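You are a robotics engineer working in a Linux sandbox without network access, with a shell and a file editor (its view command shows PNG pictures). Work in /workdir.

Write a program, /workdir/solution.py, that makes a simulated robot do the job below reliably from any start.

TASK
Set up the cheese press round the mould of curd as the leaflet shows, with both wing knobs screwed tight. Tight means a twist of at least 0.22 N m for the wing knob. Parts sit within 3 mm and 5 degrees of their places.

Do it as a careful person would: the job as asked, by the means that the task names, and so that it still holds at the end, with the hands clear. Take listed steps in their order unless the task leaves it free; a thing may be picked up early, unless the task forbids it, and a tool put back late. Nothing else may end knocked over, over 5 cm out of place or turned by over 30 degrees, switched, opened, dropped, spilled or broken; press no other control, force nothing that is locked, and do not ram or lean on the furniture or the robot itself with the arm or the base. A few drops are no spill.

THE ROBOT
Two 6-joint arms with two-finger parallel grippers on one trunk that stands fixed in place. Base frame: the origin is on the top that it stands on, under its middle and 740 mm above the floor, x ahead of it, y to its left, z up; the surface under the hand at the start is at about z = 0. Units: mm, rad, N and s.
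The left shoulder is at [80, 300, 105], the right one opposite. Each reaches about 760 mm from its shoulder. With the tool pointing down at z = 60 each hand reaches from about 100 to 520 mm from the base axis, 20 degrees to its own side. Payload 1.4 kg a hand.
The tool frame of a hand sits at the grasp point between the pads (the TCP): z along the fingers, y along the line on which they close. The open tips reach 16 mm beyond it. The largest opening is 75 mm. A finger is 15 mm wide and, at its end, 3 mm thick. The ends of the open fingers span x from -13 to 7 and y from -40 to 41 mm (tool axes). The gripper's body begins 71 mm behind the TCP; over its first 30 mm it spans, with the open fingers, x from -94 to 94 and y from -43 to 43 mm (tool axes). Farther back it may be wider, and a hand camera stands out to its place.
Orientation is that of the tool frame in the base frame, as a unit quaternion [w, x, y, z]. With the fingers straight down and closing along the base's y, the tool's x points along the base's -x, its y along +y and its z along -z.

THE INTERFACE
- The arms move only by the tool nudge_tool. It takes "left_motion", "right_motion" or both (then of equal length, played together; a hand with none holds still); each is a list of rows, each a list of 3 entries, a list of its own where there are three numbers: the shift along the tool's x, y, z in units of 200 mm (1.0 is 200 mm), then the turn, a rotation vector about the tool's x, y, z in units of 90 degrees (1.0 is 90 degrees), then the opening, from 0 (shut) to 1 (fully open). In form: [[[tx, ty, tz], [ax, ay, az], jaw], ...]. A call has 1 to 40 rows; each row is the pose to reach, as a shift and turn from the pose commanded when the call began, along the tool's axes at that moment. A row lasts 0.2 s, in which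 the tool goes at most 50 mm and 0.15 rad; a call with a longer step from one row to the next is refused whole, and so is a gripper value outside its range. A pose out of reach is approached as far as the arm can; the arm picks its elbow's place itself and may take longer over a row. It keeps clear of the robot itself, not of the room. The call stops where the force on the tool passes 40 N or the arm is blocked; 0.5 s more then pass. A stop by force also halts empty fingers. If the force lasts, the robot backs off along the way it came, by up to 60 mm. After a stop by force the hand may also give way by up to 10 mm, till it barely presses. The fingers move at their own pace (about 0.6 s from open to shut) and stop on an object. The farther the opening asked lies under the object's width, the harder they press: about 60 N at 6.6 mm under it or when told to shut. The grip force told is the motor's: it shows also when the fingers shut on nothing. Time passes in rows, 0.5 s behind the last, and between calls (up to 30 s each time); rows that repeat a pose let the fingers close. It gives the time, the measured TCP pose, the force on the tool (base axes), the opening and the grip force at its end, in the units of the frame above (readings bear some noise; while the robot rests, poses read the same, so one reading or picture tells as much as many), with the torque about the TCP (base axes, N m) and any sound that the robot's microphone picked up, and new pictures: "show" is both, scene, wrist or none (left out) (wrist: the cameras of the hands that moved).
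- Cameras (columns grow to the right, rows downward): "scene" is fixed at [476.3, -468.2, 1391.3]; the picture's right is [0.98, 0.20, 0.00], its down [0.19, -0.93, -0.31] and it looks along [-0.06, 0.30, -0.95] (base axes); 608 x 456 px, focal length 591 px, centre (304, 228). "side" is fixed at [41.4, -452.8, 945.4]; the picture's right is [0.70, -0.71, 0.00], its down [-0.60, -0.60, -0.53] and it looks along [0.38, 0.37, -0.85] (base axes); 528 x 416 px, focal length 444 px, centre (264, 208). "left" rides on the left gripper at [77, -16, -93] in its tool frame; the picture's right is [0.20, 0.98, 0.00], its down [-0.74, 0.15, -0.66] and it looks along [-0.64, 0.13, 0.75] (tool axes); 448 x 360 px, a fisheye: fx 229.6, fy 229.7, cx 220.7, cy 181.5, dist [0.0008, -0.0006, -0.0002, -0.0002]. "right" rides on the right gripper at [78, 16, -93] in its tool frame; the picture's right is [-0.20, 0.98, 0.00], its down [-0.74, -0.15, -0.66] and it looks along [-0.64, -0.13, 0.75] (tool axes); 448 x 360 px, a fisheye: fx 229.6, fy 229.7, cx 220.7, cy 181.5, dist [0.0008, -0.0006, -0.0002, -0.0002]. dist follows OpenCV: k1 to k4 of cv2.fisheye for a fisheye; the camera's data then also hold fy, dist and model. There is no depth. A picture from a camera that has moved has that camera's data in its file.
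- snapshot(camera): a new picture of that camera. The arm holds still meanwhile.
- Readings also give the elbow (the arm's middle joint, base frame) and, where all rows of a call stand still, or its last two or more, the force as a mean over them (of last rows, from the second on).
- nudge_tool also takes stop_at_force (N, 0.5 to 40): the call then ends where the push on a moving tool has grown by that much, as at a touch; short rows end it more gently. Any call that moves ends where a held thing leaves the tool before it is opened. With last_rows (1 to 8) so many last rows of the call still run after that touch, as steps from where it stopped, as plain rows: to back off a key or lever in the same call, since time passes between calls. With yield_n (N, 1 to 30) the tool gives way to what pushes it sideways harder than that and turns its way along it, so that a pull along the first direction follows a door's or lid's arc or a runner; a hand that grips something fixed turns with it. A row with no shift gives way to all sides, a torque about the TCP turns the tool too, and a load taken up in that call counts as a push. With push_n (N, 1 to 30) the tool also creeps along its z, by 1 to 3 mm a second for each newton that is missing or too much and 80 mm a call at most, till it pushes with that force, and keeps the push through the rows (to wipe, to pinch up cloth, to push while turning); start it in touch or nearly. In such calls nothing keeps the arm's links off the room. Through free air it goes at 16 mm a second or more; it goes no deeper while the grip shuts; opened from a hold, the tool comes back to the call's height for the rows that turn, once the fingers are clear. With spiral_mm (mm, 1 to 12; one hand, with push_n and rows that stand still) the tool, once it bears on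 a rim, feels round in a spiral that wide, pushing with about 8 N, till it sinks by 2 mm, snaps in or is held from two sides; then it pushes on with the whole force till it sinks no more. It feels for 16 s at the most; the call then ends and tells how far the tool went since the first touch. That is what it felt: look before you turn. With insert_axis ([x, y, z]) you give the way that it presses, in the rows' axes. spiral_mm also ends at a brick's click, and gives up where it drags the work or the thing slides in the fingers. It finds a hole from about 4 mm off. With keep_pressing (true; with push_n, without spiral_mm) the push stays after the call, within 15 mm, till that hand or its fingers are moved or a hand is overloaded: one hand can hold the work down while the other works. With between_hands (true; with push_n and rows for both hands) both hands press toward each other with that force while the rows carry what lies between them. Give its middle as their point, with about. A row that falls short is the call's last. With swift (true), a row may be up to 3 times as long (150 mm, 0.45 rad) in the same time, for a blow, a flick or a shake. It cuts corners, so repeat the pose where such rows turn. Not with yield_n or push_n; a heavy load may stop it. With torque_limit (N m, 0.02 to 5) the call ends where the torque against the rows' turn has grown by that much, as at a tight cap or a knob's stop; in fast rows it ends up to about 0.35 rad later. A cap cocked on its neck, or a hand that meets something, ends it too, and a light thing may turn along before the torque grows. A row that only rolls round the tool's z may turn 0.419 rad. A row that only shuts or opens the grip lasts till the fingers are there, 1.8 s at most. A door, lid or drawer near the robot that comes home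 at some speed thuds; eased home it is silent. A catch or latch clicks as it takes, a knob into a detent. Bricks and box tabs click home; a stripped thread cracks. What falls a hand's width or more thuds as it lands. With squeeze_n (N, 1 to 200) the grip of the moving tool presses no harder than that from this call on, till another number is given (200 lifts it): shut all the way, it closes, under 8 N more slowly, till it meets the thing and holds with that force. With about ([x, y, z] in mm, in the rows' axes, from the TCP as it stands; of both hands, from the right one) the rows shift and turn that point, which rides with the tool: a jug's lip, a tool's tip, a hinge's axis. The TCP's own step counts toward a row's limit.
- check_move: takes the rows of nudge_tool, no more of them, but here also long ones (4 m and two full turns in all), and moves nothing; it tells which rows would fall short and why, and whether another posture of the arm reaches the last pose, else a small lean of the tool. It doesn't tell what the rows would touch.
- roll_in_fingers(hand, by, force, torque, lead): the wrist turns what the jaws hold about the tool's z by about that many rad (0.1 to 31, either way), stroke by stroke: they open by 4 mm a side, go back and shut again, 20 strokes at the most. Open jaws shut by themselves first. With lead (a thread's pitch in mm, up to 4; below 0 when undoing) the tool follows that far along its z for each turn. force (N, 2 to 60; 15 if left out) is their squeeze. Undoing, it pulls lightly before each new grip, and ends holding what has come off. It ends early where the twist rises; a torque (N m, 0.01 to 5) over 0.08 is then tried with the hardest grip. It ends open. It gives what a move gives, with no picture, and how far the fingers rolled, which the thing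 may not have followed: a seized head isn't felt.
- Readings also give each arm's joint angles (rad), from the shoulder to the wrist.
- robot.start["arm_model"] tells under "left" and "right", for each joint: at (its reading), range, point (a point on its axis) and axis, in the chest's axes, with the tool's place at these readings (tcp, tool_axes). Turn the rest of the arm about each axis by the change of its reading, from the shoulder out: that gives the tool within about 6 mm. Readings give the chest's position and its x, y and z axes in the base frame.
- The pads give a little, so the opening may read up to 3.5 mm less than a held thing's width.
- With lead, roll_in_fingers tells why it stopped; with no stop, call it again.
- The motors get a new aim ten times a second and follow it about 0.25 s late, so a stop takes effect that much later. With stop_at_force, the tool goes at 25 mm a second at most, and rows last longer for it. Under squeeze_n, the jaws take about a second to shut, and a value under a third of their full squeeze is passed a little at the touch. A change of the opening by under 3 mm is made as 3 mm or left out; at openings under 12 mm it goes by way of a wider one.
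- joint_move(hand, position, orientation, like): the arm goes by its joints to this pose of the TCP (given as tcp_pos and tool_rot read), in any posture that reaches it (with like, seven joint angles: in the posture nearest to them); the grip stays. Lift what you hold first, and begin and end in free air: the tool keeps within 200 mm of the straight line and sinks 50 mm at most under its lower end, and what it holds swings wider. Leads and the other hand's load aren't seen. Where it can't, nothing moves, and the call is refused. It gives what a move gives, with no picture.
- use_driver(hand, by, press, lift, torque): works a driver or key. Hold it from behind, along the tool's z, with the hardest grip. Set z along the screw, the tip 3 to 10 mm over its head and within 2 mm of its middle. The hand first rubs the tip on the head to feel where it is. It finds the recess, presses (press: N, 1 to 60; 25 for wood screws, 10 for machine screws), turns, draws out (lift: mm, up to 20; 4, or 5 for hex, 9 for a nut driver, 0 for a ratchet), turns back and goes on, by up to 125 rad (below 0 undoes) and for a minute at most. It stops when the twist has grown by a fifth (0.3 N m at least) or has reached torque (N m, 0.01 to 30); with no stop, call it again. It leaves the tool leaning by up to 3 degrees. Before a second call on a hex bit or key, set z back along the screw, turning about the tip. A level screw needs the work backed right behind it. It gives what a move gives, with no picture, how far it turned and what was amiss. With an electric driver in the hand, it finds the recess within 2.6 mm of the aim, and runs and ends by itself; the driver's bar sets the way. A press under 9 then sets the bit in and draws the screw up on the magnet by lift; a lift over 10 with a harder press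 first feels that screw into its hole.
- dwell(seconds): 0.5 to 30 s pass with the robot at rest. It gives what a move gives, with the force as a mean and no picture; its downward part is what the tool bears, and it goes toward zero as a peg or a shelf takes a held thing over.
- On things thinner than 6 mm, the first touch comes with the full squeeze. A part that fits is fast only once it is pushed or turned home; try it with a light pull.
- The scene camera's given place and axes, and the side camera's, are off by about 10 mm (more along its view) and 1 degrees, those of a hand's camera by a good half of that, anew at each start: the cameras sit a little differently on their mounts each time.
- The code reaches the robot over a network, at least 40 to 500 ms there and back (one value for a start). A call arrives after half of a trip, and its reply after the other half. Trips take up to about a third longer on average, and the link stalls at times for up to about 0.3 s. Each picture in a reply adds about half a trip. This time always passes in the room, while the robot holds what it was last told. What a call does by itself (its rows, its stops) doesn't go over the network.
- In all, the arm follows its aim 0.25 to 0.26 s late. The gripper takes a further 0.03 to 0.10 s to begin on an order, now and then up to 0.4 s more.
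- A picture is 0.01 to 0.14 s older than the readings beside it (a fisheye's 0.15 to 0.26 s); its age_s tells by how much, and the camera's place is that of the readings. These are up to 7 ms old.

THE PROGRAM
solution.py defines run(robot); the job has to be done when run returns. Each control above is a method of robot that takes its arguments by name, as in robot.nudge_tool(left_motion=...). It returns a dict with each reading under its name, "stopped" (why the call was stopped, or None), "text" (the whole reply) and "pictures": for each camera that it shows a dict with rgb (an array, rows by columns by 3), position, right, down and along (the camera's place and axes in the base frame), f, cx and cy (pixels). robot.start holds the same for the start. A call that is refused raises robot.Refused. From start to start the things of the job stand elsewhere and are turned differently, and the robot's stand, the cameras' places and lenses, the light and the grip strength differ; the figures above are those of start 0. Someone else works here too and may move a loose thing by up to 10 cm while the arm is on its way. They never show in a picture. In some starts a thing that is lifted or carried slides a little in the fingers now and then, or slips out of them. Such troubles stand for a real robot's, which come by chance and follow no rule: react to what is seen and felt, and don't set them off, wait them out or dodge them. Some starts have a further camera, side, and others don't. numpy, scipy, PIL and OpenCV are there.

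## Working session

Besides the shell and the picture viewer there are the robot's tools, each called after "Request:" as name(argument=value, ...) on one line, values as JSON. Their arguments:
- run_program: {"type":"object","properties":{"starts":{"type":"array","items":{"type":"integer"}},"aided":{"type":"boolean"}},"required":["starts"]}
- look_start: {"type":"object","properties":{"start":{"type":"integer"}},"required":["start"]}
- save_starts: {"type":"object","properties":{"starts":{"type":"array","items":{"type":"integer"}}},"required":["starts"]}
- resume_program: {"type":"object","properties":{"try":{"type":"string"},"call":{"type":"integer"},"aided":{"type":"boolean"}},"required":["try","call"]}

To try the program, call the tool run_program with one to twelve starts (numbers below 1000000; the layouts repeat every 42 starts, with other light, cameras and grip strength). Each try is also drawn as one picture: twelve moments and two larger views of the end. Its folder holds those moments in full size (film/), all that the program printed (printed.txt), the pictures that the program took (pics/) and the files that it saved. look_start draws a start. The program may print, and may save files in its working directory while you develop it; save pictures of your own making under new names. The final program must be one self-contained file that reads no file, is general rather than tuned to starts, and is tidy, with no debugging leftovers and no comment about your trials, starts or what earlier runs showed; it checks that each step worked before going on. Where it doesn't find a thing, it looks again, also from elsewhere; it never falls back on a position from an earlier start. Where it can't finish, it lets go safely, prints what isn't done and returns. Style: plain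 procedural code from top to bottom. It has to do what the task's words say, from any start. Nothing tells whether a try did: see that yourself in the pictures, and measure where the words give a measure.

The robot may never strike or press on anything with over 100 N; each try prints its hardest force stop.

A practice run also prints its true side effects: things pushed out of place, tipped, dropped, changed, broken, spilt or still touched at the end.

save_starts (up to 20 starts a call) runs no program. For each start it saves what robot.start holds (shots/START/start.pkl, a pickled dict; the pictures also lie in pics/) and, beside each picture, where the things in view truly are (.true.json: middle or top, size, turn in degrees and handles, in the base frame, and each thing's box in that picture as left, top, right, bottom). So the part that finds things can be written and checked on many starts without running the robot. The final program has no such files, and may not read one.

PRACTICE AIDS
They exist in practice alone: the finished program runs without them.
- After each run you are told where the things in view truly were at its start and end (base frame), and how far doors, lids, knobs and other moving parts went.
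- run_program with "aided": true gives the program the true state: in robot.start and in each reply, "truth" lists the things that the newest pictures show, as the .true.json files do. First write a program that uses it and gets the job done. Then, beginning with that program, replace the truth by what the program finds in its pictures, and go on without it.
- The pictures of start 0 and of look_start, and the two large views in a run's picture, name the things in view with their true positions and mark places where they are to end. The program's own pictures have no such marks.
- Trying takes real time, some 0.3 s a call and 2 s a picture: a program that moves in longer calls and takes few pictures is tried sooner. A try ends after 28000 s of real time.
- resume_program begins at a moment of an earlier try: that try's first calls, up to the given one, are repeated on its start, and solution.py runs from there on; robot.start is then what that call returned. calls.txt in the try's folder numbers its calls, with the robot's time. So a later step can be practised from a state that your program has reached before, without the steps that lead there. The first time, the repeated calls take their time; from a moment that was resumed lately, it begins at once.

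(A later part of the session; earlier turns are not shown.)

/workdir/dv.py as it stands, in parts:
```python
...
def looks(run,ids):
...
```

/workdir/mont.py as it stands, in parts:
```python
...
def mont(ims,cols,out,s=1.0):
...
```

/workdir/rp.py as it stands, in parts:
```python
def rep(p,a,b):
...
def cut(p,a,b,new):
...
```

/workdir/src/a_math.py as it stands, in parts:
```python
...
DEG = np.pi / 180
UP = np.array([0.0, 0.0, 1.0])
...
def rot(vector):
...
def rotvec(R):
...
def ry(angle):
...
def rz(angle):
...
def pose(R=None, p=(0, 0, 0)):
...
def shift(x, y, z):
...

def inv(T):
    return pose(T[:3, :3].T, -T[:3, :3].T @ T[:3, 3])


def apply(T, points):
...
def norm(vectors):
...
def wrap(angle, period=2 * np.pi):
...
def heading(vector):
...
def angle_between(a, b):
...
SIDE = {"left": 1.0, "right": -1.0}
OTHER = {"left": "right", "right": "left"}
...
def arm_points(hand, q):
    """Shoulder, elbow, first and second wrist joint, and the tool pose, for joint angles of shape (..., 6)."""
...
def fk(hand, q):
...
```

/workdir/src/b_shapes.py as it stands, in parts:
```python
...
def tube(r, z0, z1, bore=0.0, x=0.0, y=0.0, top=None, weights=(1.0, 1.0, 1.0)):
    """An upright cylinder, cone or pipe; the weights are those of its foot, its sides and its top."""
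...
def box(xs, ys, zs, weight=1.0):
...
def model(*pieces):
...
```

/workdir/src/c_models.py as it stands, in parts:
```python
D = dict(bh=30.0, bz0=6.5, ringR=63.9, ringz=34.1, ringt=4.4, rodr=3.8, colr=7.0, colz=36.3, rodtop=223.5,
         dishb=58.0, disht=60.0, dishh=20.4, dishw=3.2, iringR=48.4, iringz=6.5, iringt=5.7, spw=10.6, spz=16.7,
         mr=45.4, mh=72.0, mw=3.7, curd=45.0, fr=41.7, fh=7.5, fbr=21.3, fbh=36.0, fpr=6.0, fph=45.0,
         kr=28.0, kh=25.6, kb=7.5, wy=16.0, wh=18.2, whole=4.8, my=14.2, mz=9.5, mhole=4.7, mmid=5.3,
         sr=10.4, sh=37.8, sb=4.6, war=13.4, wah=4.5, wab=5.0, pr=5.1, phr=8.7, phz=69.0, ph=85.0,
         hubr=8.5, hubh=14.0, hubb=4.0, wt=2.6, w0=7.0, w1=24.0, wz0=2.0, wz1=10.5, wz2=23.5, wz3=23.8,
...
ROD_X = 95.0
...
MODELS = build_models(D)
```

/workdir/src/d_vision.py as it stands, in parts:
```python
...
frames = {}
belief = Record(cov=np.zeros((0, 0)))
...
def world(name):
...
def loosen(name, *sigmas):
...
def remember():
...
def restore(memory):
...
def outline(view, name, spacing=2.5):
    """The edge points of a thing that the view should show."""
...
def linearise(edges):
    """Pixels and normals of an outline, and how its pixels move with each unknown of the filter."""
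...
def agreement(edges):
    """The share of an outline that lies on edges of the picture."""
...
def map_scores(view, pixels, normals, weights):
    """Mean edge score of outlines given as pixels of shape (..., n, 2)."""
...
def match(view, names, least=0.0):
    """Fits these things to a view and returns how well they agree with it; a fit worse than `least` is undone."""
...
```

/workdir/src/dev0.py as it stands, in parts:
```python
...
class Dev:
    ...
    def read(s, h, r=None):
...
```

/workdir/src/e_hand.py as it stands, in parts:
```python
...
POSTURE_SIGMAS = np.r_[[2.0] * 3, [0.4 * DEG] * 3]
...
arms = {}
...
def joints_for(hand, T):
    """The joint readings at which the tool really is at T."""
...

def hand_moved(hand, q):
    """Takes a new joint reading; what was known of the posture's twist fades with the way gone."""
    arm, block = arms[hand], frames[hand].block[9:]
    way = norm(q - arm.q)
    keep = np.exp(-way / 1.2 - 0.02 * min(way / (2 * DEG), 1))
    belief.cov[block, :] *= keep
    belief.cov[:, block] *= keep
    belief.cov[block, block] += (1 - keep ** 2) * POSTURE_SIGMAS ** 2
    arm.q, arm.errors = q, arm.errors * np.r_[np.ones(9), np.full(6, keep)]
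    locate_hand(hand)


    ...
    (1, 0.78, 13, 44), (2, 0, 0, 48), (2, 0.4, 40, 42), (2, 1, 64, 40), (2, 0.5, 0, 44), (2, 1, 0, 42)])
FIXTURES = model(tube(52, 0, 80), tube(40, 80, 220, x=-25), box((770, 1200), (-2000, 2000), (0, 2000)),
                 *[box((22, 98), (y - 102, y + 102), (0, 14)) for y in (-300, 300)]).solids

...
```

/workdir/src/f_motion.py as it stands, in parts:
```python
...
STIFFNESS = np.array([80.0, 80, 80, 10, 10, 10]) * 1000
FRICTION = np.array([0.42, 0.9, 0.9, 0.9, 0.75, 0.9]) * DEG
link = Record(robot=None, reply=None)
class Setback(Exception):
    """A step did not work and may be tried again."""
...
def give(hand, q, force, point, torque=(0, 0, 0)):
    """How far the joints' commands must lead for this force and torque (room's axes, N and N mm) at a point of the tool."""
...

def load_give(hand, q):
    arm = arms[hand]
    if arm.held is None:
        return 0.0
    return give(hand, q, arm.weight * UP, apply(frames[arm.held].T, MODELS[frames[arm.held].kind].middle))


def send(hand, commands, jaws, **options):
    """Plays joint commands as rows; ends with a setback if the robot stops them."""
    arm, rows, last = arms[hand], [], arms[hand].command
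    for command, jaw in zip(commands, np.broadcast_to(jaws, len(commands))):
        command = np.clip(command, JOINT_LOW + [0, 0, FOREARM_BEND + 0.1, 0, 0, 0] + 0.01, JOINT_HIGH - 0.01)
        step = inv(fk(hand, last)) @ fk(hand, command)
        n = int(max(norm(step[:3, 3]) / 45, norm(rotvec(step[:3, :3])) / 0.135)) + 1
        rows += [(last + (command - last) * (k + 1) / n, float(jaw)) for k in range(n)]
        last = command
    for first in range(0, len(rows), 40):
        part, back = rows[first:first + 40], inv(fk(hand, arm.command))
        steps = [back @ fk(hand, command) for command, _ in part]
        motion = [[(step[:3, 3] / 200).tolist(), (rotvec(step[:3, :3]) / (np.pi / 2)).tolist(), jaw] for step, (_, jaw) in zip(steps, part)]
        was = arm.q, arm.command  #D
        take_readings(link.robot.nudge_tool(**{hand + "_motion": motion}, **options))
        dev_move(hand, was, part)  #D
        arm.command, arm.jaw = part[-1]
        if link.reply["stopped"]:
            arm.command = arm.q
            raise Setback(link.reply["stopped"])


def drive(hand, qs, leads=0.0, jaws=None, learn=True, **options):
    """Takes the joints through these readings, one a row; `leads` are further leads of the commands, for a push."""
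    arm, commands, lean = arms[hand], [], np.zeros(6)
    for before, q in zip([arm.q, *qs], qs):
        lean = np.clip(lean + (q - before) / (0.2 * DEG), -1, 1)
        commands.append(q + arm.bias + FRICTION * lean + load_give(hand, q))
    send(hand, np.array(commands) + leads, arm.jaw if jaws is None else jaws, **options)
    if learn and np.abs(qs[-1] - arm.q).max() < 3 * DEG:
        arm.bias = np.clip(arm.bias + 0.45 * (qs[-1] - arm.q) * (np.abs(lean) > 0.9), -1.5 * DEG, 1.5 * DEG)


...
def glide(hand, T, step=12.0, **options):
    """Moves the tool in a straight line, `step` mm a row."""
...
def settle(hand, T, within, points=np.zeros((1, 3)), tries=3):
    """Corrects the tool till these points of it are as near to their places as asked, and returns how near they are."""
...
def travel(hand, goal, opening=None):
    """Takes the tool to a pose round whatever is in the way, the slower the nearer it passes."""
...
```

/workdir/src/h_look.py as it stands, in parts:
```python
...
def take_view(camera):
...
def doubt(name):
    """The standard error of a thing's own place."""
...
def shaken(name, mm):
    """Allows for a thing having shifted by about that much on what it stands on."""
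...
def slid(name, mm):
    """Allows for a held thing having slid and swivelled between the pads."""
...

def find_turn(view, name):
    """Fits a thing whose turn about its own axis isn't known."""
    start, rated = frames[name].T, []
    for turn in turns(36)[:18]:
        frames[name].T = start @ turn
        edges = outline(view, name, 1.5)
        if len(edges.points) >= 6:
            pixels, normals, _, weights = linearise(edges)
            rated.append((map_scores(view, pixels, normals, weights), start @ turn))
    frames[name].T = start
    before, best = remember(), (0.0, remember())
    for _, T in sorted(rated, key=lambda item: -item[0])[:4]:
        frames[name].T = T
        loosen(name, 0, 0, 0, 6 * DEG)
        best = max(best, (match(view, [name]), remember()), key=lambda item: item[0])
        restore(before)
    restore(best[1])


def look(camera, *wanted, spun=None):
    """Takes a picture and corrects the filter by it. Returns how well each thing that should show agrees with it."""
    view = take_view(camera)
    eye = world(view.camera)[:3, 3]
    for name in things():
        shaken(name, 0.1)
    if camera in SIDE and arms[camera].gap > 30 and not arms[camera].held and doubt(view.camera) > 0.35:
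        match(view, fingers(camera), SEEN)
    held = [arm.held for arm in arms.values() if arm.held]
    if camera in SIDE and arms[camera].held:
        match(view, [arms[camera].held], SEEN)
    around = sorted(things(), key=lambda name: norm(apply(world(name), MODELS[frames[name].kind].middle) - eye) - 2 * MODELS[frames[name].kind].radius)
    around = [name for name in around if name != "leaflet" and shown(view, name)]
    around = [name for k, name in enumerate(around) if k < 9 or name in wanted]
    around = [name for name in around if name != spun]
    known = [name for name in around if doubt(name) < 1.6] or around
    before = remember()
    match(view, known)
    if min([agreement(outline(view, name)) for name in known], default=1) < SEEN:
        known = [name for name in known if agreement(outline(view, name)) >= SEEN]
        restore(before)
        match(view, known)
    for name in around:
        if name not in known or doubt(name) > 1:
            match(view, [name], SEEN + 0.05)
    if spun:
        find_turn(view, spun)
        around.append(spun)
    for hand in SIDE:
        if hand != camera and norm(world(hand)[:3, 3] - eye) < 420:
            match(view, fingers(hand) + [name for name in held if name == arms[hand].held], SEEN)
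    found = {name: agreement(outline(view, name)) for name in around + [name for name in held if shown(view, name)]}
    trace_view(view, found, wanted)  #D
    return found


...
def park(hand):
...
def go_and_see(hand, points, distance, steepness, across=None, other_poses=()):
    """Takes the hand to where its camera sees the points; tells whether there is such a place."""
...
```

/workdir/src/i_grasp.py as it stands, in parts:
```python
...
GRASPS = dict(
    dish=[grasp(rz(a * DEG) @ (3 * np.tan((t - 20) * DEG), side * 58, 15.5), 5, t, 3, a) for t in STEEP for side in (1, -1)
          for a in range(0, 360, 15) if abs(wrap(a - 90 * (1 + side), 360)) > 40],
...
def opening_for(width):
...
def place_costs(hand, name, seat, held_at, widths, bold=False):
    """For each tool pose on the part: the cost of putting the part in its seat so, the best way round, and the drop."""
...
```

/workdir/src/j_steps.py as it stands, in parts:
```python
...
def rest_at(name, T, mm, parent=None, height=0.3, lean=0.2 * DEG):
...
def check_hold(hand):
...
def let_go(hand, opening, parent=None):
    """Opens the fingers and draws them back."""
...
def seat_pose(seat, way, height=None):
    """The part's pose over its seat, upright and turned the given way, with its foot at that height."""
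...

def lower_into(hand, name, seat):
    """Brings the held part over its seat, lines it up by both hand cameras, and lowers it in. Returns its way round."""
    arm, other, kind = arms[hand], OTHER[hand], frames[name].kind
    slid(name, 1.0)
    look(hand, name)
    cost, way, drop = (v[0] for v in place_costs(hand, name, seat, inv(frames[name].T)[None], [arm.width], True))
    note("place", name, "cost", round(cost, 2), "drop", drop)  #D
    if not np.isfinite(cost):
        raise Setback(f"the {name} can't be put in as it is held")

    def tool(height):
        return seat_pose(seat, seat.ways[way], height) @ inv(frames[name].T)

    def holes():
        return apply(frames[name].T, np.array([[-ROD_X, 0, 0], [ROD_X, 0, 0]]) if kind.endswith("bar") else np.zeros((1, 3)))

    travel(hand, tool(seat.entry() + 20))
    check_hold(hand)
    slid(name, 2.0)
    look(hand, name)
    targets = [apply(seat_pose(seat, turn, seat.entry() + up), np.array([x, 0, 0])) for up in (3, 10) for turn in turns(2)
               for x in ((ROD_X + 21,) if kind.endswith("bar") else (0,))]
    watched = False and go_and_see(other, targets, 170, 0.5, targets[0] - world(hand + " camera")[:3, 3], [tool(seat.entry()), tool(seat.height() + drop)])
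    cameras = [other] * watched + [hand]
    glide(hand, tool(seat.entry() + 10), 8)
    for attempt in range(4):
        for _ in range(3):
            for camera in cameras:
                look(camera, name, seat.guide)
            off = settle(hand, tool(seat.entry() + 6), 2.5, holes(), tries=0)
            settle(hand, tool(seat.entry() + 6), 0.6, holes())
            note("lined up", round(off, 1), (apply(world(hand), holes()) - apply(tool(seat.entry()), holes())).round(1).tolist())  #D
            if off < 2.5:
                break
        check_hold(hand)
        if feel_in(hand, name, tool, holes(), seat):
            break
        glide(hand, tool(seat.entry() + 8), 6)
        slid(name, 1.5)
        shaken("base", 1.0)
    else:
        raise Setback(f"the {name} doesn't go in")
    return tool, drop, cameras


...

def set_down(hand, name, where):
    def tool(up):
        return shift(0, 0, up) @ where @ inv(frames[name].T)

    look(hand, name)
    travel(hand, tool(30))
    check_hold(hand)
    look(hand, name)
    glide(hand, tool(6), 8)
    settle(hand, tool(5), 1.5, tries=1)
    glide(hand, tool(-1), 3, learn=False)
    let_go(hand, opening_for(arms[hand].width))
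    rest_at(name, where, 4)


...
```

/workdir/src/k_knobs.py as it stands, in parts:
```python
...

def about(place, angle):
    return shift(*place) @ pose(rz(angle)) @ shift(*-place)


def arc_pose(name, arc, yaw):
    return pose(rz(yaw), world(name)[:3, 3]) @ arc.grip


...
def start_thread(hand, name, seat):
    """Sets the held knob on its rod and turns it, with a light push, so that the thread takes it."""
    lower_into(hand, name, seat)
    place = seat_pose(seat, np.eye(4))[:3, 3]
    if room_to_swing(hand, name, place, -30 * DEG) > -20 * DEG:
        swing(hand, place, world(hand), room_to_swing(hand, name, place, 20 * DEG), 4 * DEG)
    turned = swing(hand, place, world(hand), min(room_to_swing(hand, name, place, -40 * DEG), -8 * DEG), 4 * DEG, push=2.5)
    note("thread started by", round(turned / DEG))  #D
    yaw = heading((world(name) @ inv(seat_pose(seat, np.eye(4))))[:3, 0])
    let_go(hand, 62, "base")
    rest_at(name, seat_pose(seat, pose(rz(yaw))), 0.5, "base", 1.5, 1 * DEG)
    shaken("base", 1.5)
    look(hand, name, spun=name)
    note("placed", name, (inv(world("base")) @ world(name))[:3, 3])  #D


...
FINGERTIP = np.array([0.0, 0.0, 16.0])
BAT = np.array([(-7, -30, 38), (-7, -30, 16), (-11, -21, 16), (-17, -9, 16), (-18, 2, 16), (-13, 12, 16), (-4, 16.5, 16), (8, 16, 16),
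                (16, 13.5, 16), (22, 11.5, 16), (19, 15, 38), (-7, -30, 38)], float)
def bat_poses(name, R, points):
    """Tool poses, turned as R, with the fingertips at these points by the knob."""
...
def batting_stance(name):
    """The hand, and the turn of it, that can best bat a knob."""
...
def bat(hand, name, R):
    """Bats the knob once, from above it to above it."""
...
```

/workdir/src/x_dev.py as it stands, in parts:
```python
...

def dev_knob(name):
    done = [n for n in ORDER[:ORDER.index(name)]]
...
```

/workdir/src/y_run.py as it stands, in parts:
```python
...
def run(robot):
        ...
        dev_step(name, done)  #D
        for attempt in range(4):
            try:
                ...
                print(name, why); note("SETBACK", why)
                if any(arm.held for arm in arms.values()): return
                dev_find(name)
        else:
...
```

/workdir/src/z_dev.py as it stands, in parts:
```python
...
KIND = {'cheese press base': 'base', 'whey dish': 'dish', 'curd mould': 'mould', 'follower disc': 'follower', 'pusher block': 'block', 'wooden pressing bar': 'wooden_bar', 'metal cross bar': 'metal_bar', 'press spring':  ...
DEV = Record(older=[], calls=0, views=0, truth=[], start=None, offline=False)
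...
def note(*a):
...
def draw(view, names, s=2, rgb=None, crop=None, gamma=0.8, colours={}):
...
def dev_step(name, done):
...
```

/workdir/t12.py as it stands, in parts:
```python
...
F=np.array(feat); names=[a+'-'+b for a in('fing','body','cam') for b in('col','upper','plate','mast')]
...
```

```bash
cd /workdir; cat >> t12.py <<'EOF'
print('---')
def geo(h,q):
    T=fk(h,np.array(q)); s,e,k,w,_=arm_points(h,np.array(q)); cam=apply(T,np.array([84,-18*SIDE[h],-104.])); return T[:3,3].round(),cam.round(),w.round(),k.round(),e.round()
print(geo('left',[1.01,-0.59,2.57,0.73,1.34,-0.46])); print(geo('left',[0.95,-0.65,2.43,0.96,1.32,-0.54]))
Q=np.array([o[1] for o in out]); hs=[o[0] for o in out]
CAM=np.array([apply(fk(h,q),np.array([84,-18*SIDE[h],-104.]))*[1,SIDE[h],1] for h,q in zip(hs,Q)])
ok=(F[:,0]>72)&(F[:,4]>72)&(F[:,3]>70)&(F[:,7]>70)
import matplotlib; matplotlib.use('Agg'); import matplotlib.pyplot as plt
fig,ax=plt.subplots(1,3,figsize=(15,5.5)); r=np.hypot(CAM[:,0]-60,CAM[:,1]-300)
for b,c in((~bad,'g'),(bad,'r')):
    ax[0].plot(r[ok&b],CAM[ok&b,2],c+'.'); ax[1].plot(CAM[ok&b,0],CAM[ok&b,1],c+'.')
    TP=np.array([fk(h,q)[:3,3]*[1,SIDE[h],1] for h,q in zip(hs,Q)]); m=b&(F[:,8]>70)&(F[:,9]>50); ax[2].plot(TP[m,0],TP[m,1],c+'.')
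for a in ax: a.set_aspect('equal'); a.grid()
plt.tight_layout(); plt.savefig('v/a.png',dpi=90)
EOF
OMP_NUM_THREADS=1 python3 t12.py | sed -n '/---/,$p'
```

```text
---
(array([143., 132.,  47.]), array([119., 254., 100.]), array([141., 171., 215.]), array([125., 197., 282.]), array([ -7., 407., 324.]))
(array([144., 149.,  87.]), array([122., 270., 141.]), array([142., 185., 255.]), array([125., 209., 323.]), array([-21., 414., 315.]))Traceback (most recent call last):
  File "/workdir/t12.py", line 28, in <module>
    import matplotlib; matplotlib.use('Agg'); import matplotlib.pyplot as plt
    ^^^^^^^^^^^^^^^^^
ModuleNotFoundError: No module named 'matplotlib'
```

```bash
cd /workdir; f(){ cut -d' ' -f1,3- | tr -s ' ' | cut -c1-150; }; sed -n '/===== metal/,$p' runs/030_start10/log.txt | f | head -50
```

```text
[223 ===== metal_bar checkpoint 223
[223 plan metal_bar left cost 8.05 tilt 34 [-7.78 0. 10.91] [[ 0. 0. 1. ]
 201.24 168.89]]
[225 look 53 left 9 {'metal_bar': 0.91, 'wooden_bar': 0.08, 'spring 2': 0.39}
[227 look 54 left 9 {'metal_bar': 0.88, 'wooden_bar': 0.04}
[230 closed metal_bar 27.8 [-0.2 0.45 0.86]
[231 lifted metal_bar 27.8 bias [ 0.2 -0.26 -0.17 -0.05 0.07 0.05]
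[232 look 55 left 8 {'wooden_bar': 0.13, 'metal_bar': 0.83}
[234 look 56 left 9 {'wooden_bar': 0.09, 'spring 2': 0.1, 'metal_bar': 0.7}
[239 plan metal_bar right cost 3.11 tilt 90 [-64.2 -12.2 4.75] None
[242 look 57 right 9 {'metal_bar': 0.24, 'wooden_bar': 0.34, 'spring 2': 0.17}
[242 SETBACK the metal_bar isn't where it was
[244 refound metal_bar [422.0, 201.0, 165.0] 0
[244 plan metal_bar right cost 3.07 tilt 90 [-64.2 -12.2 4.75] None
[246 look 58 right 9 {'metal_bar': 0.78, 'wooden_bar': 0.37, 'block': 0.34, 'spring 2': 0.33}
[248 look 59 right 9 {'metal_bar': 0.78, 'wooden_bar': 0.33, 'spring 2': 0.39}
[253 closed metal_bar 9.6 [ 0.44 0.35 -0.35]
[254 lifted metal_bar 9.6 bias [-0.03 -0.3 -0.45 0.48 -0.07 0.19]
[255 look 60 right 10 {'wooden_bar': 0.35, 'spring 2': 0.31, 'metal_bar': 0.68}
[255 place metal_bar cost 1.6 drop 0.0
[257 look 61 right 7 {'block': 0.16, 'metal_bar': 0.63}
[259 look 62 right 7 {'base': 0.49, 'block': 0.12, 'metal_bar': 0.64}
[262 lined up 6.2 [[0.8, -0.9, 7.2], [0.4, -0.9, 6.3]]
[263 look 63 right 8 {'base': 0.53, 'follower': 0.35, 'mould': 0.39, 'block': 0.1, 'metal_bar': 0.62}
[266 lined up 1.6 [[0.4, -0.4, 7.4], [0.1, -0.4, 7.3]]
[270 sunk [[-1.0, 0.0, 6.0], [-0.1, 0.0, 3.0]] [0.8, 0.5, 4.6]
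[271 sunk [[-1.0, 0.1, 6.3], [-0.3, 0.2, 2.8]] [0.4, 3.9, 4.5]
[272 sunk [[-3.0, 1.5, 6.6], [-1.1, 1.6, 2.2]] [1.3, 3.2, 3.7]
[273 sunk [[-2.7, 2.3, 6.7], [-0.3, 2.3, 2.3]] [1.7, 2.4, 3.3]
[275 look 64 right 8 {'base': 0.56, 'follower': 0.23, 'block': 0.18, 'metal_bar': 0.63}
[278 lined up 2.1 [[-0.7, 1.6, 7.7], [0.1, 1.6, 5.4]]
[282 sunk [[-1.8, 1.2, 6.5], [-0.4, 1.3, 0.7]] [1.7, 4.2, 5.4]
[283 sunk [[-2.6, 0.6, 6.3], [-0.7, 0.6, 2.0]] [0.3, 2.6, 4.3]
[284 sunk [[-3.5, -0.1, 6.0], [-2.2, -0.0, 3.4]] [1.4, 2.9, 3.3]
[285 sunk [[-1.8, -0.3, -3.9], [0.4, -0.2, 1.5]] [1.5, 4.2, 3.4]
[287 look 65 right 8 {'base': 0.55, 'wooden_bar': 0.38, 'follower': 0.33, 'mould': 0.38, 'block': 0.15, 'metal_bar': 0.68}
[290 lined up 4.2 [[0.9, -0.7, 3.4], [0.3, -0.7, 5.7]]
[291 look 66 right 8 {'base': 0.58, 'follower': 0.28, 'block': 0.19, 'metal_bar': 0.68}
[294 lined up 3.0 [[1.6, -1.1, 4.8], [0.9, -1.1, 5.2]]
[295 look 67 right 8 {'base': 0.56, 'follower': 0.34, 'block': 0.14, 'metal_bar': 0.67}
[297 lined up 2.9 [[0.6, 0.1, 6.1], [0.4, 0.1, 5.7]]
[301 sunk [[-0.0, -0.3, 4.9], [0.0, -0.3, 2.5]] [0.8, 2.2, 5.1]
[302 sunk [[-2.3, -0.0, 5.3], [-1.0, 0.0, 2.9]] [1.1, 2.6, 4.3]
[303 sunk [[-3.8, 0.1, 5.3], [-2.6, 0.1, 3.0]] [0.9, 2.4, 2.7]
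[304 sunk [[-3.8, 0.1, 5.0], [-2.9, 0.1, 3.9]] [1.9, 3.6, 3.5]
[306 look 68 right 8 {'base': 0.54, 'follower': 0.36, 'block': 0.16, 'metal_bar': 0.68}
[309 lined up 3.8 [[-1.4, -0.3, 8.1], [-1.8, -0.3, 6.5]]
[310 look 69 right 7 {'base': 0.56, 'block': 0.15, 'metal_bar': 0.56}
[313 lined up 1.5 [[-1.0, 0.4, 8.6], [-0.9, 0.4, 7.7]]
[317 sunk [[-1.4, 0.2, 5.5], [-1.2, 0.2, 3.0]] [0.8, 0.3, 4.8]
```

```bash
cd /workdir; python3 - <<'EOF'
from dv import *
ims=[]
for i,v,d in looks('030_start10',[61,63,64,65,69]):
    B=world('base'); M=world('metal_bar'); print(i,(inv(B)@M)[:3,3],rotvec((inv(B)@M)[:3,:3]@(np.eye(3) if (inv(B)@M)[0,0]>0 else rz(np.pi)))/DEG,B[:3,3],heading(B[:3,0])/DEG,[(t['centre'],t['yaw'],t['tilt'],t['foot_top_z']) for t in d['truth'] if KIND[t['name']] in('metal_bar','base')])
    if i in(63,69):
        ims+=[draw(v,['base','metal_bar','spring 1','spring 2','wooden_bar'],1.8,v.picture['rgb']),draw(v,[],1.8,v.picture['rgb'])]
mont(ims[:2],2,'v/a.png')
EOF
```

```text
61 [  3.33   5.11 257.76] [-0.34  1.73  0.43] [420.47 199.81  -1.53] -90.65659219317064 [([420.0, 200.0, 112.0], -90.0, 0, [0.0, 224.0]), ([420.0, 197.0, 257.0], -91.0, 2, [248.0, 265.0])]
63 [  0.96  -1.22 229.67] [ 0.04  0.62 -0.02] [420.46 199.81  -1.51] -90.66758667130564 [([420.0, 200.0, 112.0], -90.0, 0, [0.0, 224.0]), ([414.0, 200.0, 229.0], -91.0, 0, [224.0, 234.0])]
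64 [ -1.98  -0.14 229.87] [0.99 0.64 0.  ] [420.93 199.15  -1.51] -90.65683313453302 [([420.0, 200.0, 112.0], -90.0, 0, [0.0, 224.0]), ([416.0, 203.0, 229.0], -91.0, 1, [223.0, 234.0])]
65 [  1.75   1.85 225.46] [-0.26 -1.75 -0.48] [420.17 199.41  -1.51] -90.5041826838843 [([420.0, 200.0, 112.0], -90.0, 0, [0.0, 224.0]), ([418.0, 200.0, 225.0], -91.0, 3, [215.0, 235.0])]
69 [  0.25  -1.2  230.74] [ 0.19  0.65 -0.21] [420.82 199.04  -1.49] -90.80573577217334 [([420.0, 200.0, 112.0], -90.0, 0, [0.0, 224.0]), ([414.0, 201.0, 230.0], -92.0, 1, [224.0, 236.0])]
```

View /workdir/v/a.png

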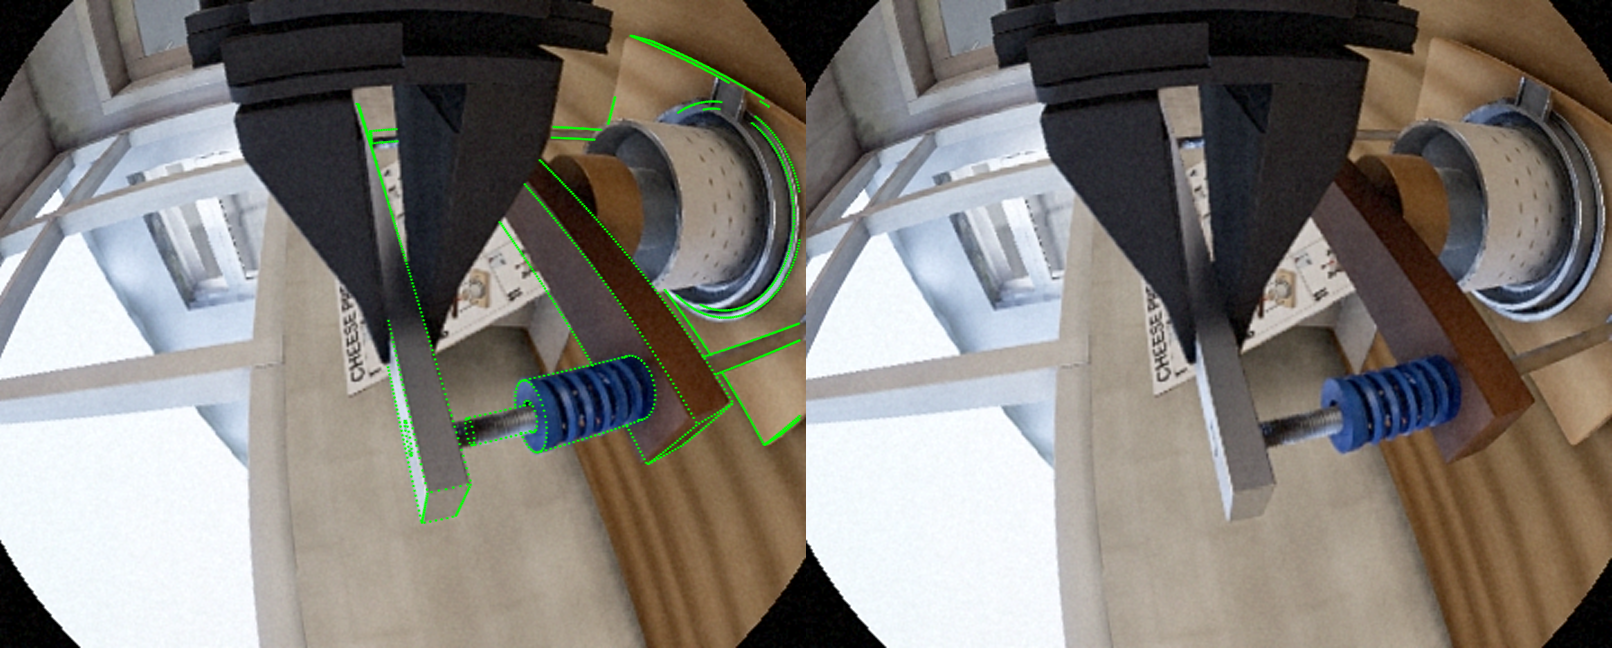

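```bash
cd /workdir; cat > t13.py <<'EOF'
from dv import *
def rel(): 
    M=world('metal_bar'); B=world('base'); return (apply(M,np.array([0,0,0.]))-B[:3,3]).round(1)
for i,v,d in looks('030_start10',[62,63,69]):
    print(i,'now',rel(),[(t['centre'],t['foot_top_z']) for t in d['truth'] if KIND[t['name']] in('metal_bar',)],'held',frames['metal_bar'].T[:3,3],'sd',np.sqrt(np.diag(belief.cov))[frames['metal_bar'].block][:3])
    print(' errs',arms['right'].errors[:6]/DEG,arms['right'].errors[6:12],arms['right'].errors[12:]/DEG,'cam',frames['right camera'].T[:3,3],doubt('right camera'))
    print(' ',{n:(inv(world('base'))@world(n))[:3,3].round(1).tolist() for n in ('wooden_bar','spring 1','spring 2','block','mould')})
    m0=remember()
    for tag in('hand','hand+bar','bar'):
        restore(m0); b=frames['right'].block[9:]
        if 'hand' in tag: belief.cov[b,b]+=np.r_[[5]*3,[1*DEG]*3]**2
        if 'bar' in tag: loosen('metal_bar',4,4,1*DEG,1*DEG); match(v,['metal_bar'])
        names=[n for n in d['found'] if n!='metal_bar']; s=match(v,names); print('  ',tag,round(s,2),rel(),{n:round(agreement(outline(v,n)),2) for n in d['found']})
EOF
OMP_NUM_THREADS=1 python3 t13.py
```

```text
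62 now [ -0.5  -1.5 243.3] [([413.0, 199.0, 242.0], [236.0, 248.0])] held [-65.25  -5.1   16.04] sd [0.26 1.21 0.28]
 errs [-0.08 -0.12  0.17 -1.3  -0.77 -1.06] [-5.31 -0.73 -0.3   0.68  3.7   4.02] [ 0.84 -0.    0.22] cam [ 73.86  14.77 -84.62] 0.21943418759926475
  {'wooden_bar': [-0.2, -1.6, 152.5], 'spring 1': [94.8, 0.0, 160.6], 'spring 2': [-94.8, -0.6, 167.9], 'block': [-1.4, -2.3, 116.3], 'mould': [0.1, -2.5, 34.8]}
   hand 0.49 [ -1.9  -1.5 243.4] {'base': 0.53, 'wooden_bar': 0.47, 'spring 2': 0.76, 'dish': 0.47, 'mould': 0.43, 'block': 0.22, 'metal_bar': 0.64}
   hand+bar 0.49 [ -1.8  -1.5 243.4] {'base': 0.53, 'wooden_bar': 0.47, 'spring 2': 0.76, 'dish': 0.47, 'mould': 0.43, 'block': 0.22, 'metal_bar': 0.64}
   bar 0.49 [ -1.   -1.6 243.3] {'base': 0.5, 'wooden_bar': 0.55, 'spring 2': 0.79, 'dish': 0.46, 'mould': 0.42, 'block': 0.17, 'metal_bar': 0.64}
63 now [ -0.5  -0.8 229.7] [([414.0, 200.0, 229.0], [224.0, 234.0])] held [-65.27  -5.14  16.19] sd [0.23 1.03 0.24]
 errs [-0.05 -0.07  0.12 -1.31 -0.74 -1.04] [-5.41 -0.98 -0.26  0.52  3.25  1.96] [0.94 0.08 0.46] cam [ 73.85  14.77 -84.62] 0.21936307723910467
  {'wooden_bar': [-0.1, -1.9, 152.5], 'spring 1': [94.8, 0.0, 160.6], 'spring 2': [-94.8, -0.8, 167.9], 'block': [-1.4, -2.3, 116.3], 'mould': [0.1, -2.5, 34.8]}
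   hand 0.48 [ -1.5  -0.9 229.7] {'base': 0.55, 'wooden_bar': 0.41, 'spring 2': 0.79, 'dish': 0.56, 'follower': 0.35, 'mould': 0.39, 'block': 0.22, 'metal_bar': 0.62}
   hand+bar 0.48 [ -0.9  -1.  229.5] {'base': 0.55, 'wooden_bar': 0.41, 'spring 2': 0.79, 'dish': 0.56, 'follower': 0.35, 'mould': 0.39, 'block': 0.22, 'metal_bar': 0.62}
   bar 0.47 [ -0.3  -1.  229.5] {'base': 0.54, 'wooden_bar': 0.44, 'spring 2': 0.8, 'dish': 0.5, 'follower': 0.35, 'mould': 0.39, 'block': 0.17, 'metal_bar': 0.62}
69 now [ -0.4  -0.1 230.7] [([414.0, 201.0, 230.0], [224.0, 236.0])] held [-65.88  -3.92  16.79] sd [0.24 1.05 0.28]
 errs [-0.05 -0.08  0.12 -1.31 -0.74 -1.02] [-5.42 -0.74 -0.21  0.75  2.56  0.89] [0.78 0.03 0.42] cam [ 73.86  14.78 -84.62] 0.21883585641448247
  {'wooden_bar': [-0.1, -3.7, 152.5], 'spring 1': [94.8, 0.0, 160.5], 'spring 2': [-94.9, -1.7, 167.5], 'block': [-1.5, -2.4, 116.2], 'mould': [0.1, -2.6, 34.8]}
   hand 0.54 [ -1.2  -0.5 230. ] {'base': 0.58, 'wooden_bar': 0.43, 'spring 2': 0.8, 'dish': 0.61, 'mould': 0.44, 'block': 0.29, 'metal_bar': 0.56}
   hand+bar 0.54 [ -0.9  -0.4 229.6] {'base': 0.59, 'wooden_bar': 0.42, 'spring 2': 0.8, 'dish': 0.61, 'mould': 0.44, 'block': 0.29, 'metal_bar': 0.63}
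   bar 0.54 [ -0.3  -0.1 230.3] {'base': 0.56, 'wooden_bar': 0.53, 'spring 2': 0.81, 'dish': 0.6, 'mould': 0.42, 'block': 0.25, 'metal_bar': 0.63}
```

```bash
cd /workdir; f(){ cut -d' ' -f1,3- | tr -s ' ' | cut -c1-150; }; sed -n '/===== wooden/,/===== metal/p' runs/030_start10/log.txt | grep -v "look\|closed\|lifted\|mine" | f | head -60; grep -h "placed\|place " runs/030_start{1,28}/log.txt | f
```

```text
[107 ===== wooden_bar checkpoint 107
[107 plan wooden_bar left cost 5.82 tilt 28 [-19.12 0. 19.39] [[ 0. 0. 1. ]
 200.98 140.43]]
[123 plan wooden_bar right cost 2.23 tilt 90 [ 47.86 -15.16 9.1 ] None
[134 place wooden_bar cost 1.07 drop 0.0
[141 lined up 3.3 [[-1.9, 0.8, 9.6], [-1.5, 0.8, 7.9]]
[145 lined up 2.0 [[0.5, -0.3, 7.5], [0.4, -0.3, 6.8]]
[149 sunk [[0.4, -0.3, 7.0], [0.2, -0.2, 2.2]] [0.4, 0.1, 2.3]
[150 sunk [[0.7, 0.3, 5.3], [0.2, 0.3, 2.0]] [1.1, 0.1, 2.6]
[151 sunk [[-0.4, 0.4, 5.6], [-0.1, 0.4, 1.9]] [1.6, 1.0, 2.1]
[152 sunk [[-2.3, 1.4, -5.7], [-1.7, 1.4, -4.2]] [4.5, 6.4, 0.1]
[153 lowered [-0.02 0.93 52.27] [2.6, 0.4, 10.2]
[154 seated [-2.26 2.68 51.84] [2.9, 3.3, 13.4]
[158 placed wooden_bar [ 0.18 0.06 152.36] seat z 140.6
[158 truth base [420.0, 200.0, 112.0] [0.0, 224.0] -90.0 0
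[158 truth wooden_bar [420.0, 200.0, 179.0] [160.0, 198.0] 90.0 6
[158 ===== spring 1 checkpoint 158
[158 plan spring 1 left cost 1.66 tilt 35 [-7.63 0. 29.3 ] None
[171 place spring 1 cost 1.08 drop 0.0
[178 lined up 2.5 [[0.4, 0.2, 7.4]]
[182 lined up 1.8 [[-0.8, 1.0, 6.9]]
[186 sunk [[1.0, 0.2, -9.9]] [1.1, -0.9, 1.5]
[187 lowered [ 1.25 -0.86 1.81] [2.2, -1.0, 0.7]
[188 seated [ 1.25 -0.38 -3.45] [2.2, -1.5, 0.7]
[192 placed spring 1 [ 94.56 -0.58 160.84] seat z 169.2
[192 truth base [420.0, 200.0, 112.0] [0.0, 224.0] -90.0 0
[192 truth spring [420.0, 105.0, 179.0] [160.0, 198.0] -93.0 0
[192 truth spring [566.0, 397.0, 19.0] [0.0, 38.0] -83.0 0
[192 ===== spring 2 checkpoint 192
[192 plan spring 2 left cost 1.08 tilt 42 [-8.1 0. 28.34] None
[203 place spring 2 cost 0.47 drop 0.0
[210 lined up 3.5 [[-0.4, -0.2, 7.4]]
[213 lined up 1.0 [[0.4, -0.4, 5.3]]
[217 sunk [[3.1, 0.7, -5.0]] [2.3, 0.5, 1.7]
[218 lowered [ 4.14 -0.56 26.07] [-1.0, 0.4, 7.6]
[219 seated [ 3.99 0.87 23.32] [-5.7, 0.2, 10.9]
[223 placed spring 2 [-95.78 -1.25 167.69] seat z 169.0
[223 truth base [420.0, 200.0, 112.0] [0.0, 224.0] -90.0 0
[223 truth spring [419.0, 106.0, 179.0] [160.0, 198.0] -92.0 0
[223 truth spring [420.0, 295.0, 179.0] [160.0, 198.0] -128.0 0
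[223 ===== metal_bar checkpoint 223
[12 place dish cost 1.29 drop 0.0
[30 placed dish [-0.73 -1.31 29.06] seat z 29.8
[42 place mould cost 0.43 drop 0.0
[60 placed mould [ 0.49 -1.41 34.63] seat z 33.8
[73 place follower cost 0.51 drop 0.0
[89 placed follower [ 0.07 -1.4 80.14] seat z 79.1
[100 place block cost 0.42 drop 0.0
[115 placed block [ 0.49 -0.03 116.65] seat z 115.6
[14 place dish cost 0.54 drop 0.0
[33 placed dish [ 0.08 0.77 31.08] seat z 29.5
[43 place mould cost 0.47 drop 0.0
[64 placed mould [ 2.46 0.56 35.23] seat z 33.8
[73 place follower cost 0.58 drop 0.0
[94 placed follower [ 1.06 0.5 80.46] seat z 79.2
[123 place block cost 0.63 drop 0.0
[137 placed block [ 1.7 1.52 116.61] seat z 115.3
[169 place wooden_bar cost 1.01 drop 4.0
[189 placed wooden_bar [ 0.08 0.45 143.17] seat z 140.6
[198 place spring 1 cost 1.1 drop 0.0
[216 placed spring 1 [ 94.81 0.4 161.42] seat z 159.6
```

```bash
cd /workdir; python3 - <<'EOF'
from rp import *
# friction
rep('f_motion.py','FRICTION = np.array([0.42, 0.9, 0.9, 0.9, 0.75, 0.9]) * DEG','FRICTION = np.array([0.41, 0.34, 0.41, 0.92, 0.67, 0.78]) * DEG')
rep('f_motion.py','''def load_give(hand, q):''','''def friction_lead(hand, q, lean):
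    """The lead that overcomes the joints' friction, which grows with the arm's own weight on them, and their sag."""
    _, elbow, knuckle, _, T = arm_points(hand, q + 1e-4 * np.eye(7, 6))
    lift = 2.1 * elbow[:, 2] + 4.0 * knuckle[:, 2] + 93 * T[:, 2, 2]
    drag = (lift[:6] - lift[6]) / 1e-4 / STIFFNESS
    return lean * (FRICTION + np.abs(drag)) + 0.24 * drag


def load_give(hand, q):''')
rep('f_motion.py','q + arm.bias + FRICTION * lean + load_give(hand, q)','q + arm.bias + friction_lead(hand, q, lean) + load_give(hand, q)')
rep('f_motion.py','''            raise Setback(link.reply["stopped"])
''','''            raise Setback(link.reply["stopped"])
        if "short" in link.reply["text"]:
            note("SHORT", link.reply["text"][:600])  #D
            arm.command = arm.q
            raise Setback(f"the {hand} arm fell short")
''')
rep('z_dev.py','''    arm = arms[hand]
    with open("moves.pkl"''','''    arm = arms[hand]
    if np.abs(part[-1][0] - arm.q).max() > 7 * DEG: note("LAG", (part[-1][0] - arm.q) / DEG, link.reply["text"][:300].replace("\\n", " "))
    with open("moves.pkl"''')
rep('e_hand.py','''FIXTURES = model(tube(52, 0, 80), tube(40, 80, 220, x=-25), box((770, 1200), (-2000, 2000), (0, 2000)),
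                 *[box((22, 98), (y - 102, y + 102), (0, 14)) for y in (-300, 300)]).solids''','''FIXTURES = model(tube(56, 0, 90), tube(44, 80, 220, x=-25), box((770, 1200), (-2000, 2000), (0, 2000)),
                 *[piece for y in (-300, 300) for piece in (box((22, 98), (y - 102, y + 102), (0, 14)), tube(70, 0, 135, x=60, y=y))]).solids''')
rep('i_grasp.py','side * 58, 15.5), 5, t, 3, a)','side * 58, 17), 5, t, 3, a)')
# looking with guesses
cut('h_look.py','def find_turn(','def look(','''def match_among(view, name, guesses):
    """Fits a thing from the likeliest of several poses, of which the first is favoured, and keeps the best fit."""
    frame, rated = frames[name], []
    for k, T in enumerate(guesses):
        frame.T = inv(world(frame.parent)) @ T
        edges = outline(view, name, 1.5)
        if len(edges.points) >= 6:
            pixels, normals, _, weights = linearise(edges)
            rated.append((map_scores(view, pixels, normals, weights) + (k == 0), k))
    frame.T = inv(world(frame.parent)) @ guesses[0]
    before, best = remember(), (0.0, remember())
    for _, k in sorted(rated, reverse=True)[:5]:
        frame.T = inv(world(frame.parent)) @ guesses[k]
        best = max(best, (match(view, [name]) + 0.04 * (k == 0), remember()), key=lambda item: item[0])
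        restore(before)
    restore(best[1])


''')
rep('h_look.py','''def look(camera, *wanted, spun=None):
    """Takes a picture and corrects the filter by it. Returns how well each thing that should show agrees with it."""
    view = take_view(camera)
''','''def look(camera, *wanted, guesses=None):
    """Takes a picture and corrects the filter by it. Returns how well each thing that should show agrees with it.
    `guesses` are motions, in the room's axes, that the first wanted thing may have made."""
    view = take_view(camera)
    unsure = wanted[0] if guesses is not None else None
    guesses = unsure and inv(world(frames[unsure].parent)) @ guesses @ world(unsure)
''')
rep('h_look.py','around = [name for name in around if name != spun]','around = [name for name in around if name != unsure]')
rep('h_look.py','''    if spun:
        find_turn(view, spun)
        around.append(spun)''','''    if unsure:
        match_among(view, unsure, world(frames[unsure].parent) @ guesses)
        around.append(unsure)''')
rep('h_look.py','''    guesses = unsure and inv(world(frames[unsure].parent)) @ guesses @ world(unsure)
''','''    if unsure:
        guesses = inv(world(frames[unsure].parent)) @ guesses @ world(unsure)
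''')
rep('k_knobs.py','''def arc_pose(''','''def see_wings(hand, name):
    """Looks which way a knob's wings stand."""
    loosen(name, 0, 0, 0, 6 * DEG)
    return look(hand, name, guesses=np.array([about(world(name)[:3, 3], a) for a in np.arange(18) * 10 * DEG]))[name]


def arc_pose(''')
rep('k_knobs.py','''    look(hand, name, spun=name)
    note("placed"''','''    see_wings(hand, name)
    note("placed"''')
# placing
cut('j_steps.py','def lower_into(','def set_down(','''def lower_into(hand, name, seat):
    """Brings the held part over its seat, lines it up by sight, and lowers it into the mouth. Returns the tool's pose for
    each height of the part, and the height over the seat at which the part is to be let go."""
    arm, other, kind = arms[hand], OTHER[hand], frames[name].kind
    slid(name, 1.0)
    look(hand, name)
    cost, way, drop = (v[0] for v in place_costs(hand, name, seat, inv(frames[name].T)[None], [arm.width], True))
    note("place", name, "cost", round(cost, 2), "drop", drop)  #D
    if not np.isfinite(cost):
        raise Setback(f"the {name} can't be put in as it is held")

    def tool(height):
        return seat_pose(seat, seat.ways[way], height) @ inv(frames[name].T)

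    def holes():
        return apply(frames[name].T, np.array([[-ROD_X, 0, 0], [ROD_X, 0, 0]]) if kind.endswith("bar") else np.zeros((1, 3)))

    travel(hand, tool(seat.entry() + 20))
    check_hold(hand)
    slid(name, 2.0)
    look(hand, name)
    cameras = [hand]
    for attempt in range(4):
        if attempt == 1:
            mouths = apply(tool(seat.entry()), holes())
            targets = [mouth + [x, y, 6] for mouth in mouths for x, y in ((-16, 0), (16, 0), (0, -16), (0, 16))]
            if go_and_see(other, targets, 200, 0.5, mouths.mean(0) - world(hand + " camera")[:3, 3], [tool(seat.entry()), tool(seat.height() + drop)]):
                cameras = [other, hand]
        glide(hand, tool(seat.entry() + 10), 8)
        for _ in range(4):
            seen = [look(camera, name, seat.guide) for camera in cameras][-1]
            off = settle(hand, tool(seat.entry() + 6), 2.5, holes(), tries=0)
            settle(hand, tool(seat.entry() + 6), 0.6, holes())
            note("lined up", round(off, 1), (apply(world(hand), holes()) - apply(tool(seat.entry()), holes())).round(1).tolist()); dev_rel(name)  #D
            if off < 2.5:
                break
        check_hold(hand)
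        if feel_in(hand, name, tool, holes(), seat):
            return tool, drop
        glide(hand, tool(seat.entry() + 12), 6)
        slid(name, 2.0)
        shaken("base", 1.5)
        lose_posture(hand)
    raise Setback(f"the {name} doesn't go in")


def feel_in(hand, name, tool, holes, seat):
    """Lowers the part on to the mouth of its seat and, if it stays there, rubs it round till it sinks in."""
    arm, entry = arms[hand], seat.entry()
    depth = min(8.0, entry - seat.height())

    def sunk():
        note("sunk", (apply(world(hand), holes) - apply(tool(entry), holes)).round(1).tolist(), link.reply[hand + "_contact_force"])  #D
        return (apply(tool(entry), holes) - apply(world(hand), holes))[:, 2]

    glide(hand, tool(entry + 2), 3)
    settle(hand, tool(entry + 2), 0.6, holes, tries=2)
    glide(hand, tool(entry - max(depth, 6)), 2.5, learn=False)
    depths = first = sunk()
    for radius in (2.0, 3.5, 5.0, 6.5, None):
        if depths.min() > 0.55 * depth or (depths - first).min() > 4.5:
            return True
        steps = np.arange(20)
        sway = (radius or 0) * np.minimum(1, np.minimum(steps + 1, 19 - steps) / 4) * np.exp(1j * steps * np.pi / 4)
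        press = give(hand, arm.q, -1.5 * UP, holes[depths.argmin()])
        if np.ptp(depths) > 4.5:
            pivot = apply(world(hand), holes[depths.argmax()])
            level = shift(*(pivot - apply(tool(entry - 3), holes[depths.argmax()]))[:2], 0) @ tool(entry - 3)
            path = [about(pivot, 0.6 * off.imag / ROD_X) @ level for off in sway]
        else:
            path = [shift(off.real, off.imag, 0) @ tool(entry - 3) for off in sway]
        if radius:
            drive(hand, joints_for(hand, np.array(path)), press, learn=False)
            depths = sunk()
    return False


def slide_down(hand, name, tool, goal):
    """Lowers a part along its guide, giving way sideways. Where it sticks, it is eased up and rocked on down."""
    def level(height, rock=0.0):
        ideal, now = tool(height) @ frames[name].T, world(name)
        turn = rz(rotvec(now[:3, :3] @ ideal[:3, :3].T)[2])
        return pose(turn @ ideal[:3, :3] @ ry(rock), (*now[:2, 3], height)) @ inv(frames[name].T)

    stuck = 0
    while world(name)[2, 3] > goal + 4 and stuck < 5:
        height = world(name)[2, 3]
        aim = max(goal, height - 14)
        glide(hand, level(aim), 5, learn=False)
        note("down", round(world(name)[2, 3] - aim, 1), "lean", round(angle_between(world(name)[:3, 2], (tool(0) @ frames[name].T)[:3, 2]) / DEG, 1), link.reply[hand + "_contact_force"])  #D
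        if world(name)[2, 3] > max(aim + 0.55 * (height - aim), goal + 4):
            stuck += 1
            slid(name, 1.5)
            look(hand, name)
            height = world(name)[2, 3] + 3
            glide(hand, level(height), 3, learn=False)
            rocking = [level(max(goal, height - 1.3 * k), 2 * DEG * np.sin(k * np.pi / 2)) for k in range(1, 13)]
            drive(hand, joints_for(hand, np.array(rocking)), learn=False)
    return level


def check_seat(camera, name, seat):
    """Looks how a part has come to rest. If it is in its seat, it is taken to be exactly as high as that."""
    middle, bar = world(name)[:3, 3], name.endswith("bar")
    guesses = [shift(*middle + up * UP) @ pose(rot(world(name)[:3, 1] * lean * DEG)) @ shift(*-middle)
               for up in np.arange(0, seat.entry() - seat.height() + 5, 4) for lean in ((0, -3, 3, -6, 6) if bar else (0,))]
    seen = look(camera, name, guesses=np.array(guesses))[name]
    high, lean = world(name)[2, 3] - seat.height(), angle_between(world(name)[:3, 2], UP)
    note("placed", name, "seen", round(seen, 2), (inv(world("base")) @ world(name))[:3, 3], "high", round(high, 1), "lean", round(lean / DEG, 1))  #D
    if high > 3 or lean > 4 * DEG:
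        return False
    rest_at(name, pose(rz(heading(world(name)[:3, 0])), (*world(name)[:2, 3], seat.height())), 0.6, "base")
    return True


def place(hand, name, seat):
    arm = arms[hand]
    tool, drop = lower_into(hand, name, seat)
    level = slide_down(hand, name, tool, seat.height() + drop + 2)
    if seat.guide_z < D["rodtop"] and name != "pin":
        centre = apply(world("base"), seat.height() * UP) - seat_pose(seat, np.eye(4))[:3, 3]
        centred = shift(*centre[:2] * min(1, 1.5 / (norm(centre[:2]) + 1e-6)), 0) @ tool(seat.height() + drop + 2)
        settle(hand, centred, 0.5, frames[name].T[None, :3, 3], tries=2)
    arm.weight *= 0.5
    glide(hand, level(seat.height() + drop - 2 * (drop == 0)), 2, learn=False)
    note("seated", (world(hand) - tool(seat.height()))[:3, 3], link.reply[hand + "_contact_force"])  #D
    yaw = heading((world(name) @ inv(seat_pose(seat, np.eye(4))))[:3, 0])
    let_go(hand, opening_for(arm.width) - 6, "base")
    rest_at(name, seat_pose(seat, pose(rz(yaw))), 1.5, "base", 1.5, 1 * DEG)
    shaken("base", 1.0)
    if not check_seat(hand, name, seat):
        note("NOT SEATED")  #D


''')
rep('e_hand.py','''def hand_moved(''','''def lose_posture(hand):
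    """Allows for the tool being less well placed than was thought."""
    block = frames[hand].block[9:]
    belief.cov[block, block] += (1.5 * POSTURE_SIGMAS) ** 2


def hand_moved(''')
rep('k_knobs.py','''def about(place, angle):
    return shift(*place) @ pose(rz(angle)) @ shift(*-place)


''','')
rep('a_math.py','''def inv(T):''','''def about(place, angle):
    """The motion that turns things round the upright through a place."""
    return shift(*place) @ pose(rz(angle)) @ shift(*-place)


def inv(T):''')
open('src/z_dev.py','a').write('''

def dev_rel(name):
    ts = {KIND[t["name"]]: t for t in sorted(DEV.truth, key=lambda t: -norm(np.array(t["centre"]) - world(name)[:3, 3]))}
    k = frames[name].kind
    if k in ts and "base" in ts:
        mine = apply(world(name), MODELS[k].middle) - world("base")[:3, 3]; true = np.array(ts[k]["centre"]) - [*ts["base"]["centre"][:2], 0]
        note("   belief - truth", (mine - true).round(0))
''')
rep('y_run.py','''                if any(arm.held for arm in arms.values()): return
''','''                for h, arm in arms.items():
                    if arm.held and arm.gap > arm.held_gap - 3: return
                    if arm.held: let_go(h, 60)
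''')
s=open('src/x_dev.py').read()
s=s[:s.index('def dev_knob')]+'''def dev_knob(name, done):
    hand, R = batting_stance(name); note(hand, R[:, 2], R[2, 1])
    park(OTHER[hand])
    travel(hand, bat_poses(name, R, BAT[:1])[0], 0)
    see_wings(hand, name)
    for k in range(16):
        bat(hand, name, R)
        loosen(name, 0.05, 0.5, 0, 0); shaken("base", 0.8); frames[name].T = frames[name].T @ shift(0, 0, -0.4)
        see_wings(hand, name)
        wing = wrap(heading(R[:, 2]) - heading(world(name)[:3, 0]) - 100 * DEG, np.pi) + 100 * DEG
        note("bat to", round(wing / DEG), "z", round((inv(world("base")) @ world(name))[2, 3], 2), "off", apply(world(hand), FINGERTIP) - apply(bat_poses(name, R, BAT[:1])[0], FINGERTIP), [(t["centre"], t["yaw"]) for t in DEV.truth if KIND[t["name"]] in ("knob", "base")])
        if wing < 120 * DEG: break
    glide(hand, shift(0, 0, 15) @ world(hand))
    dev_step(name, done)
'''
open('src/x_dev.py','w').write(s)
rep('y_run.py','''        for attempt in range(4):''','''        if name.startswith("knob") and world(name)[2, 3] > 150: return dev_knob(name, done)  #D
        for attempt in range(4):''')
EOF
./build.py dev; echo /workdir/runs/027_start4 > resume.txt
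```

```text
dev 1979 lines
```

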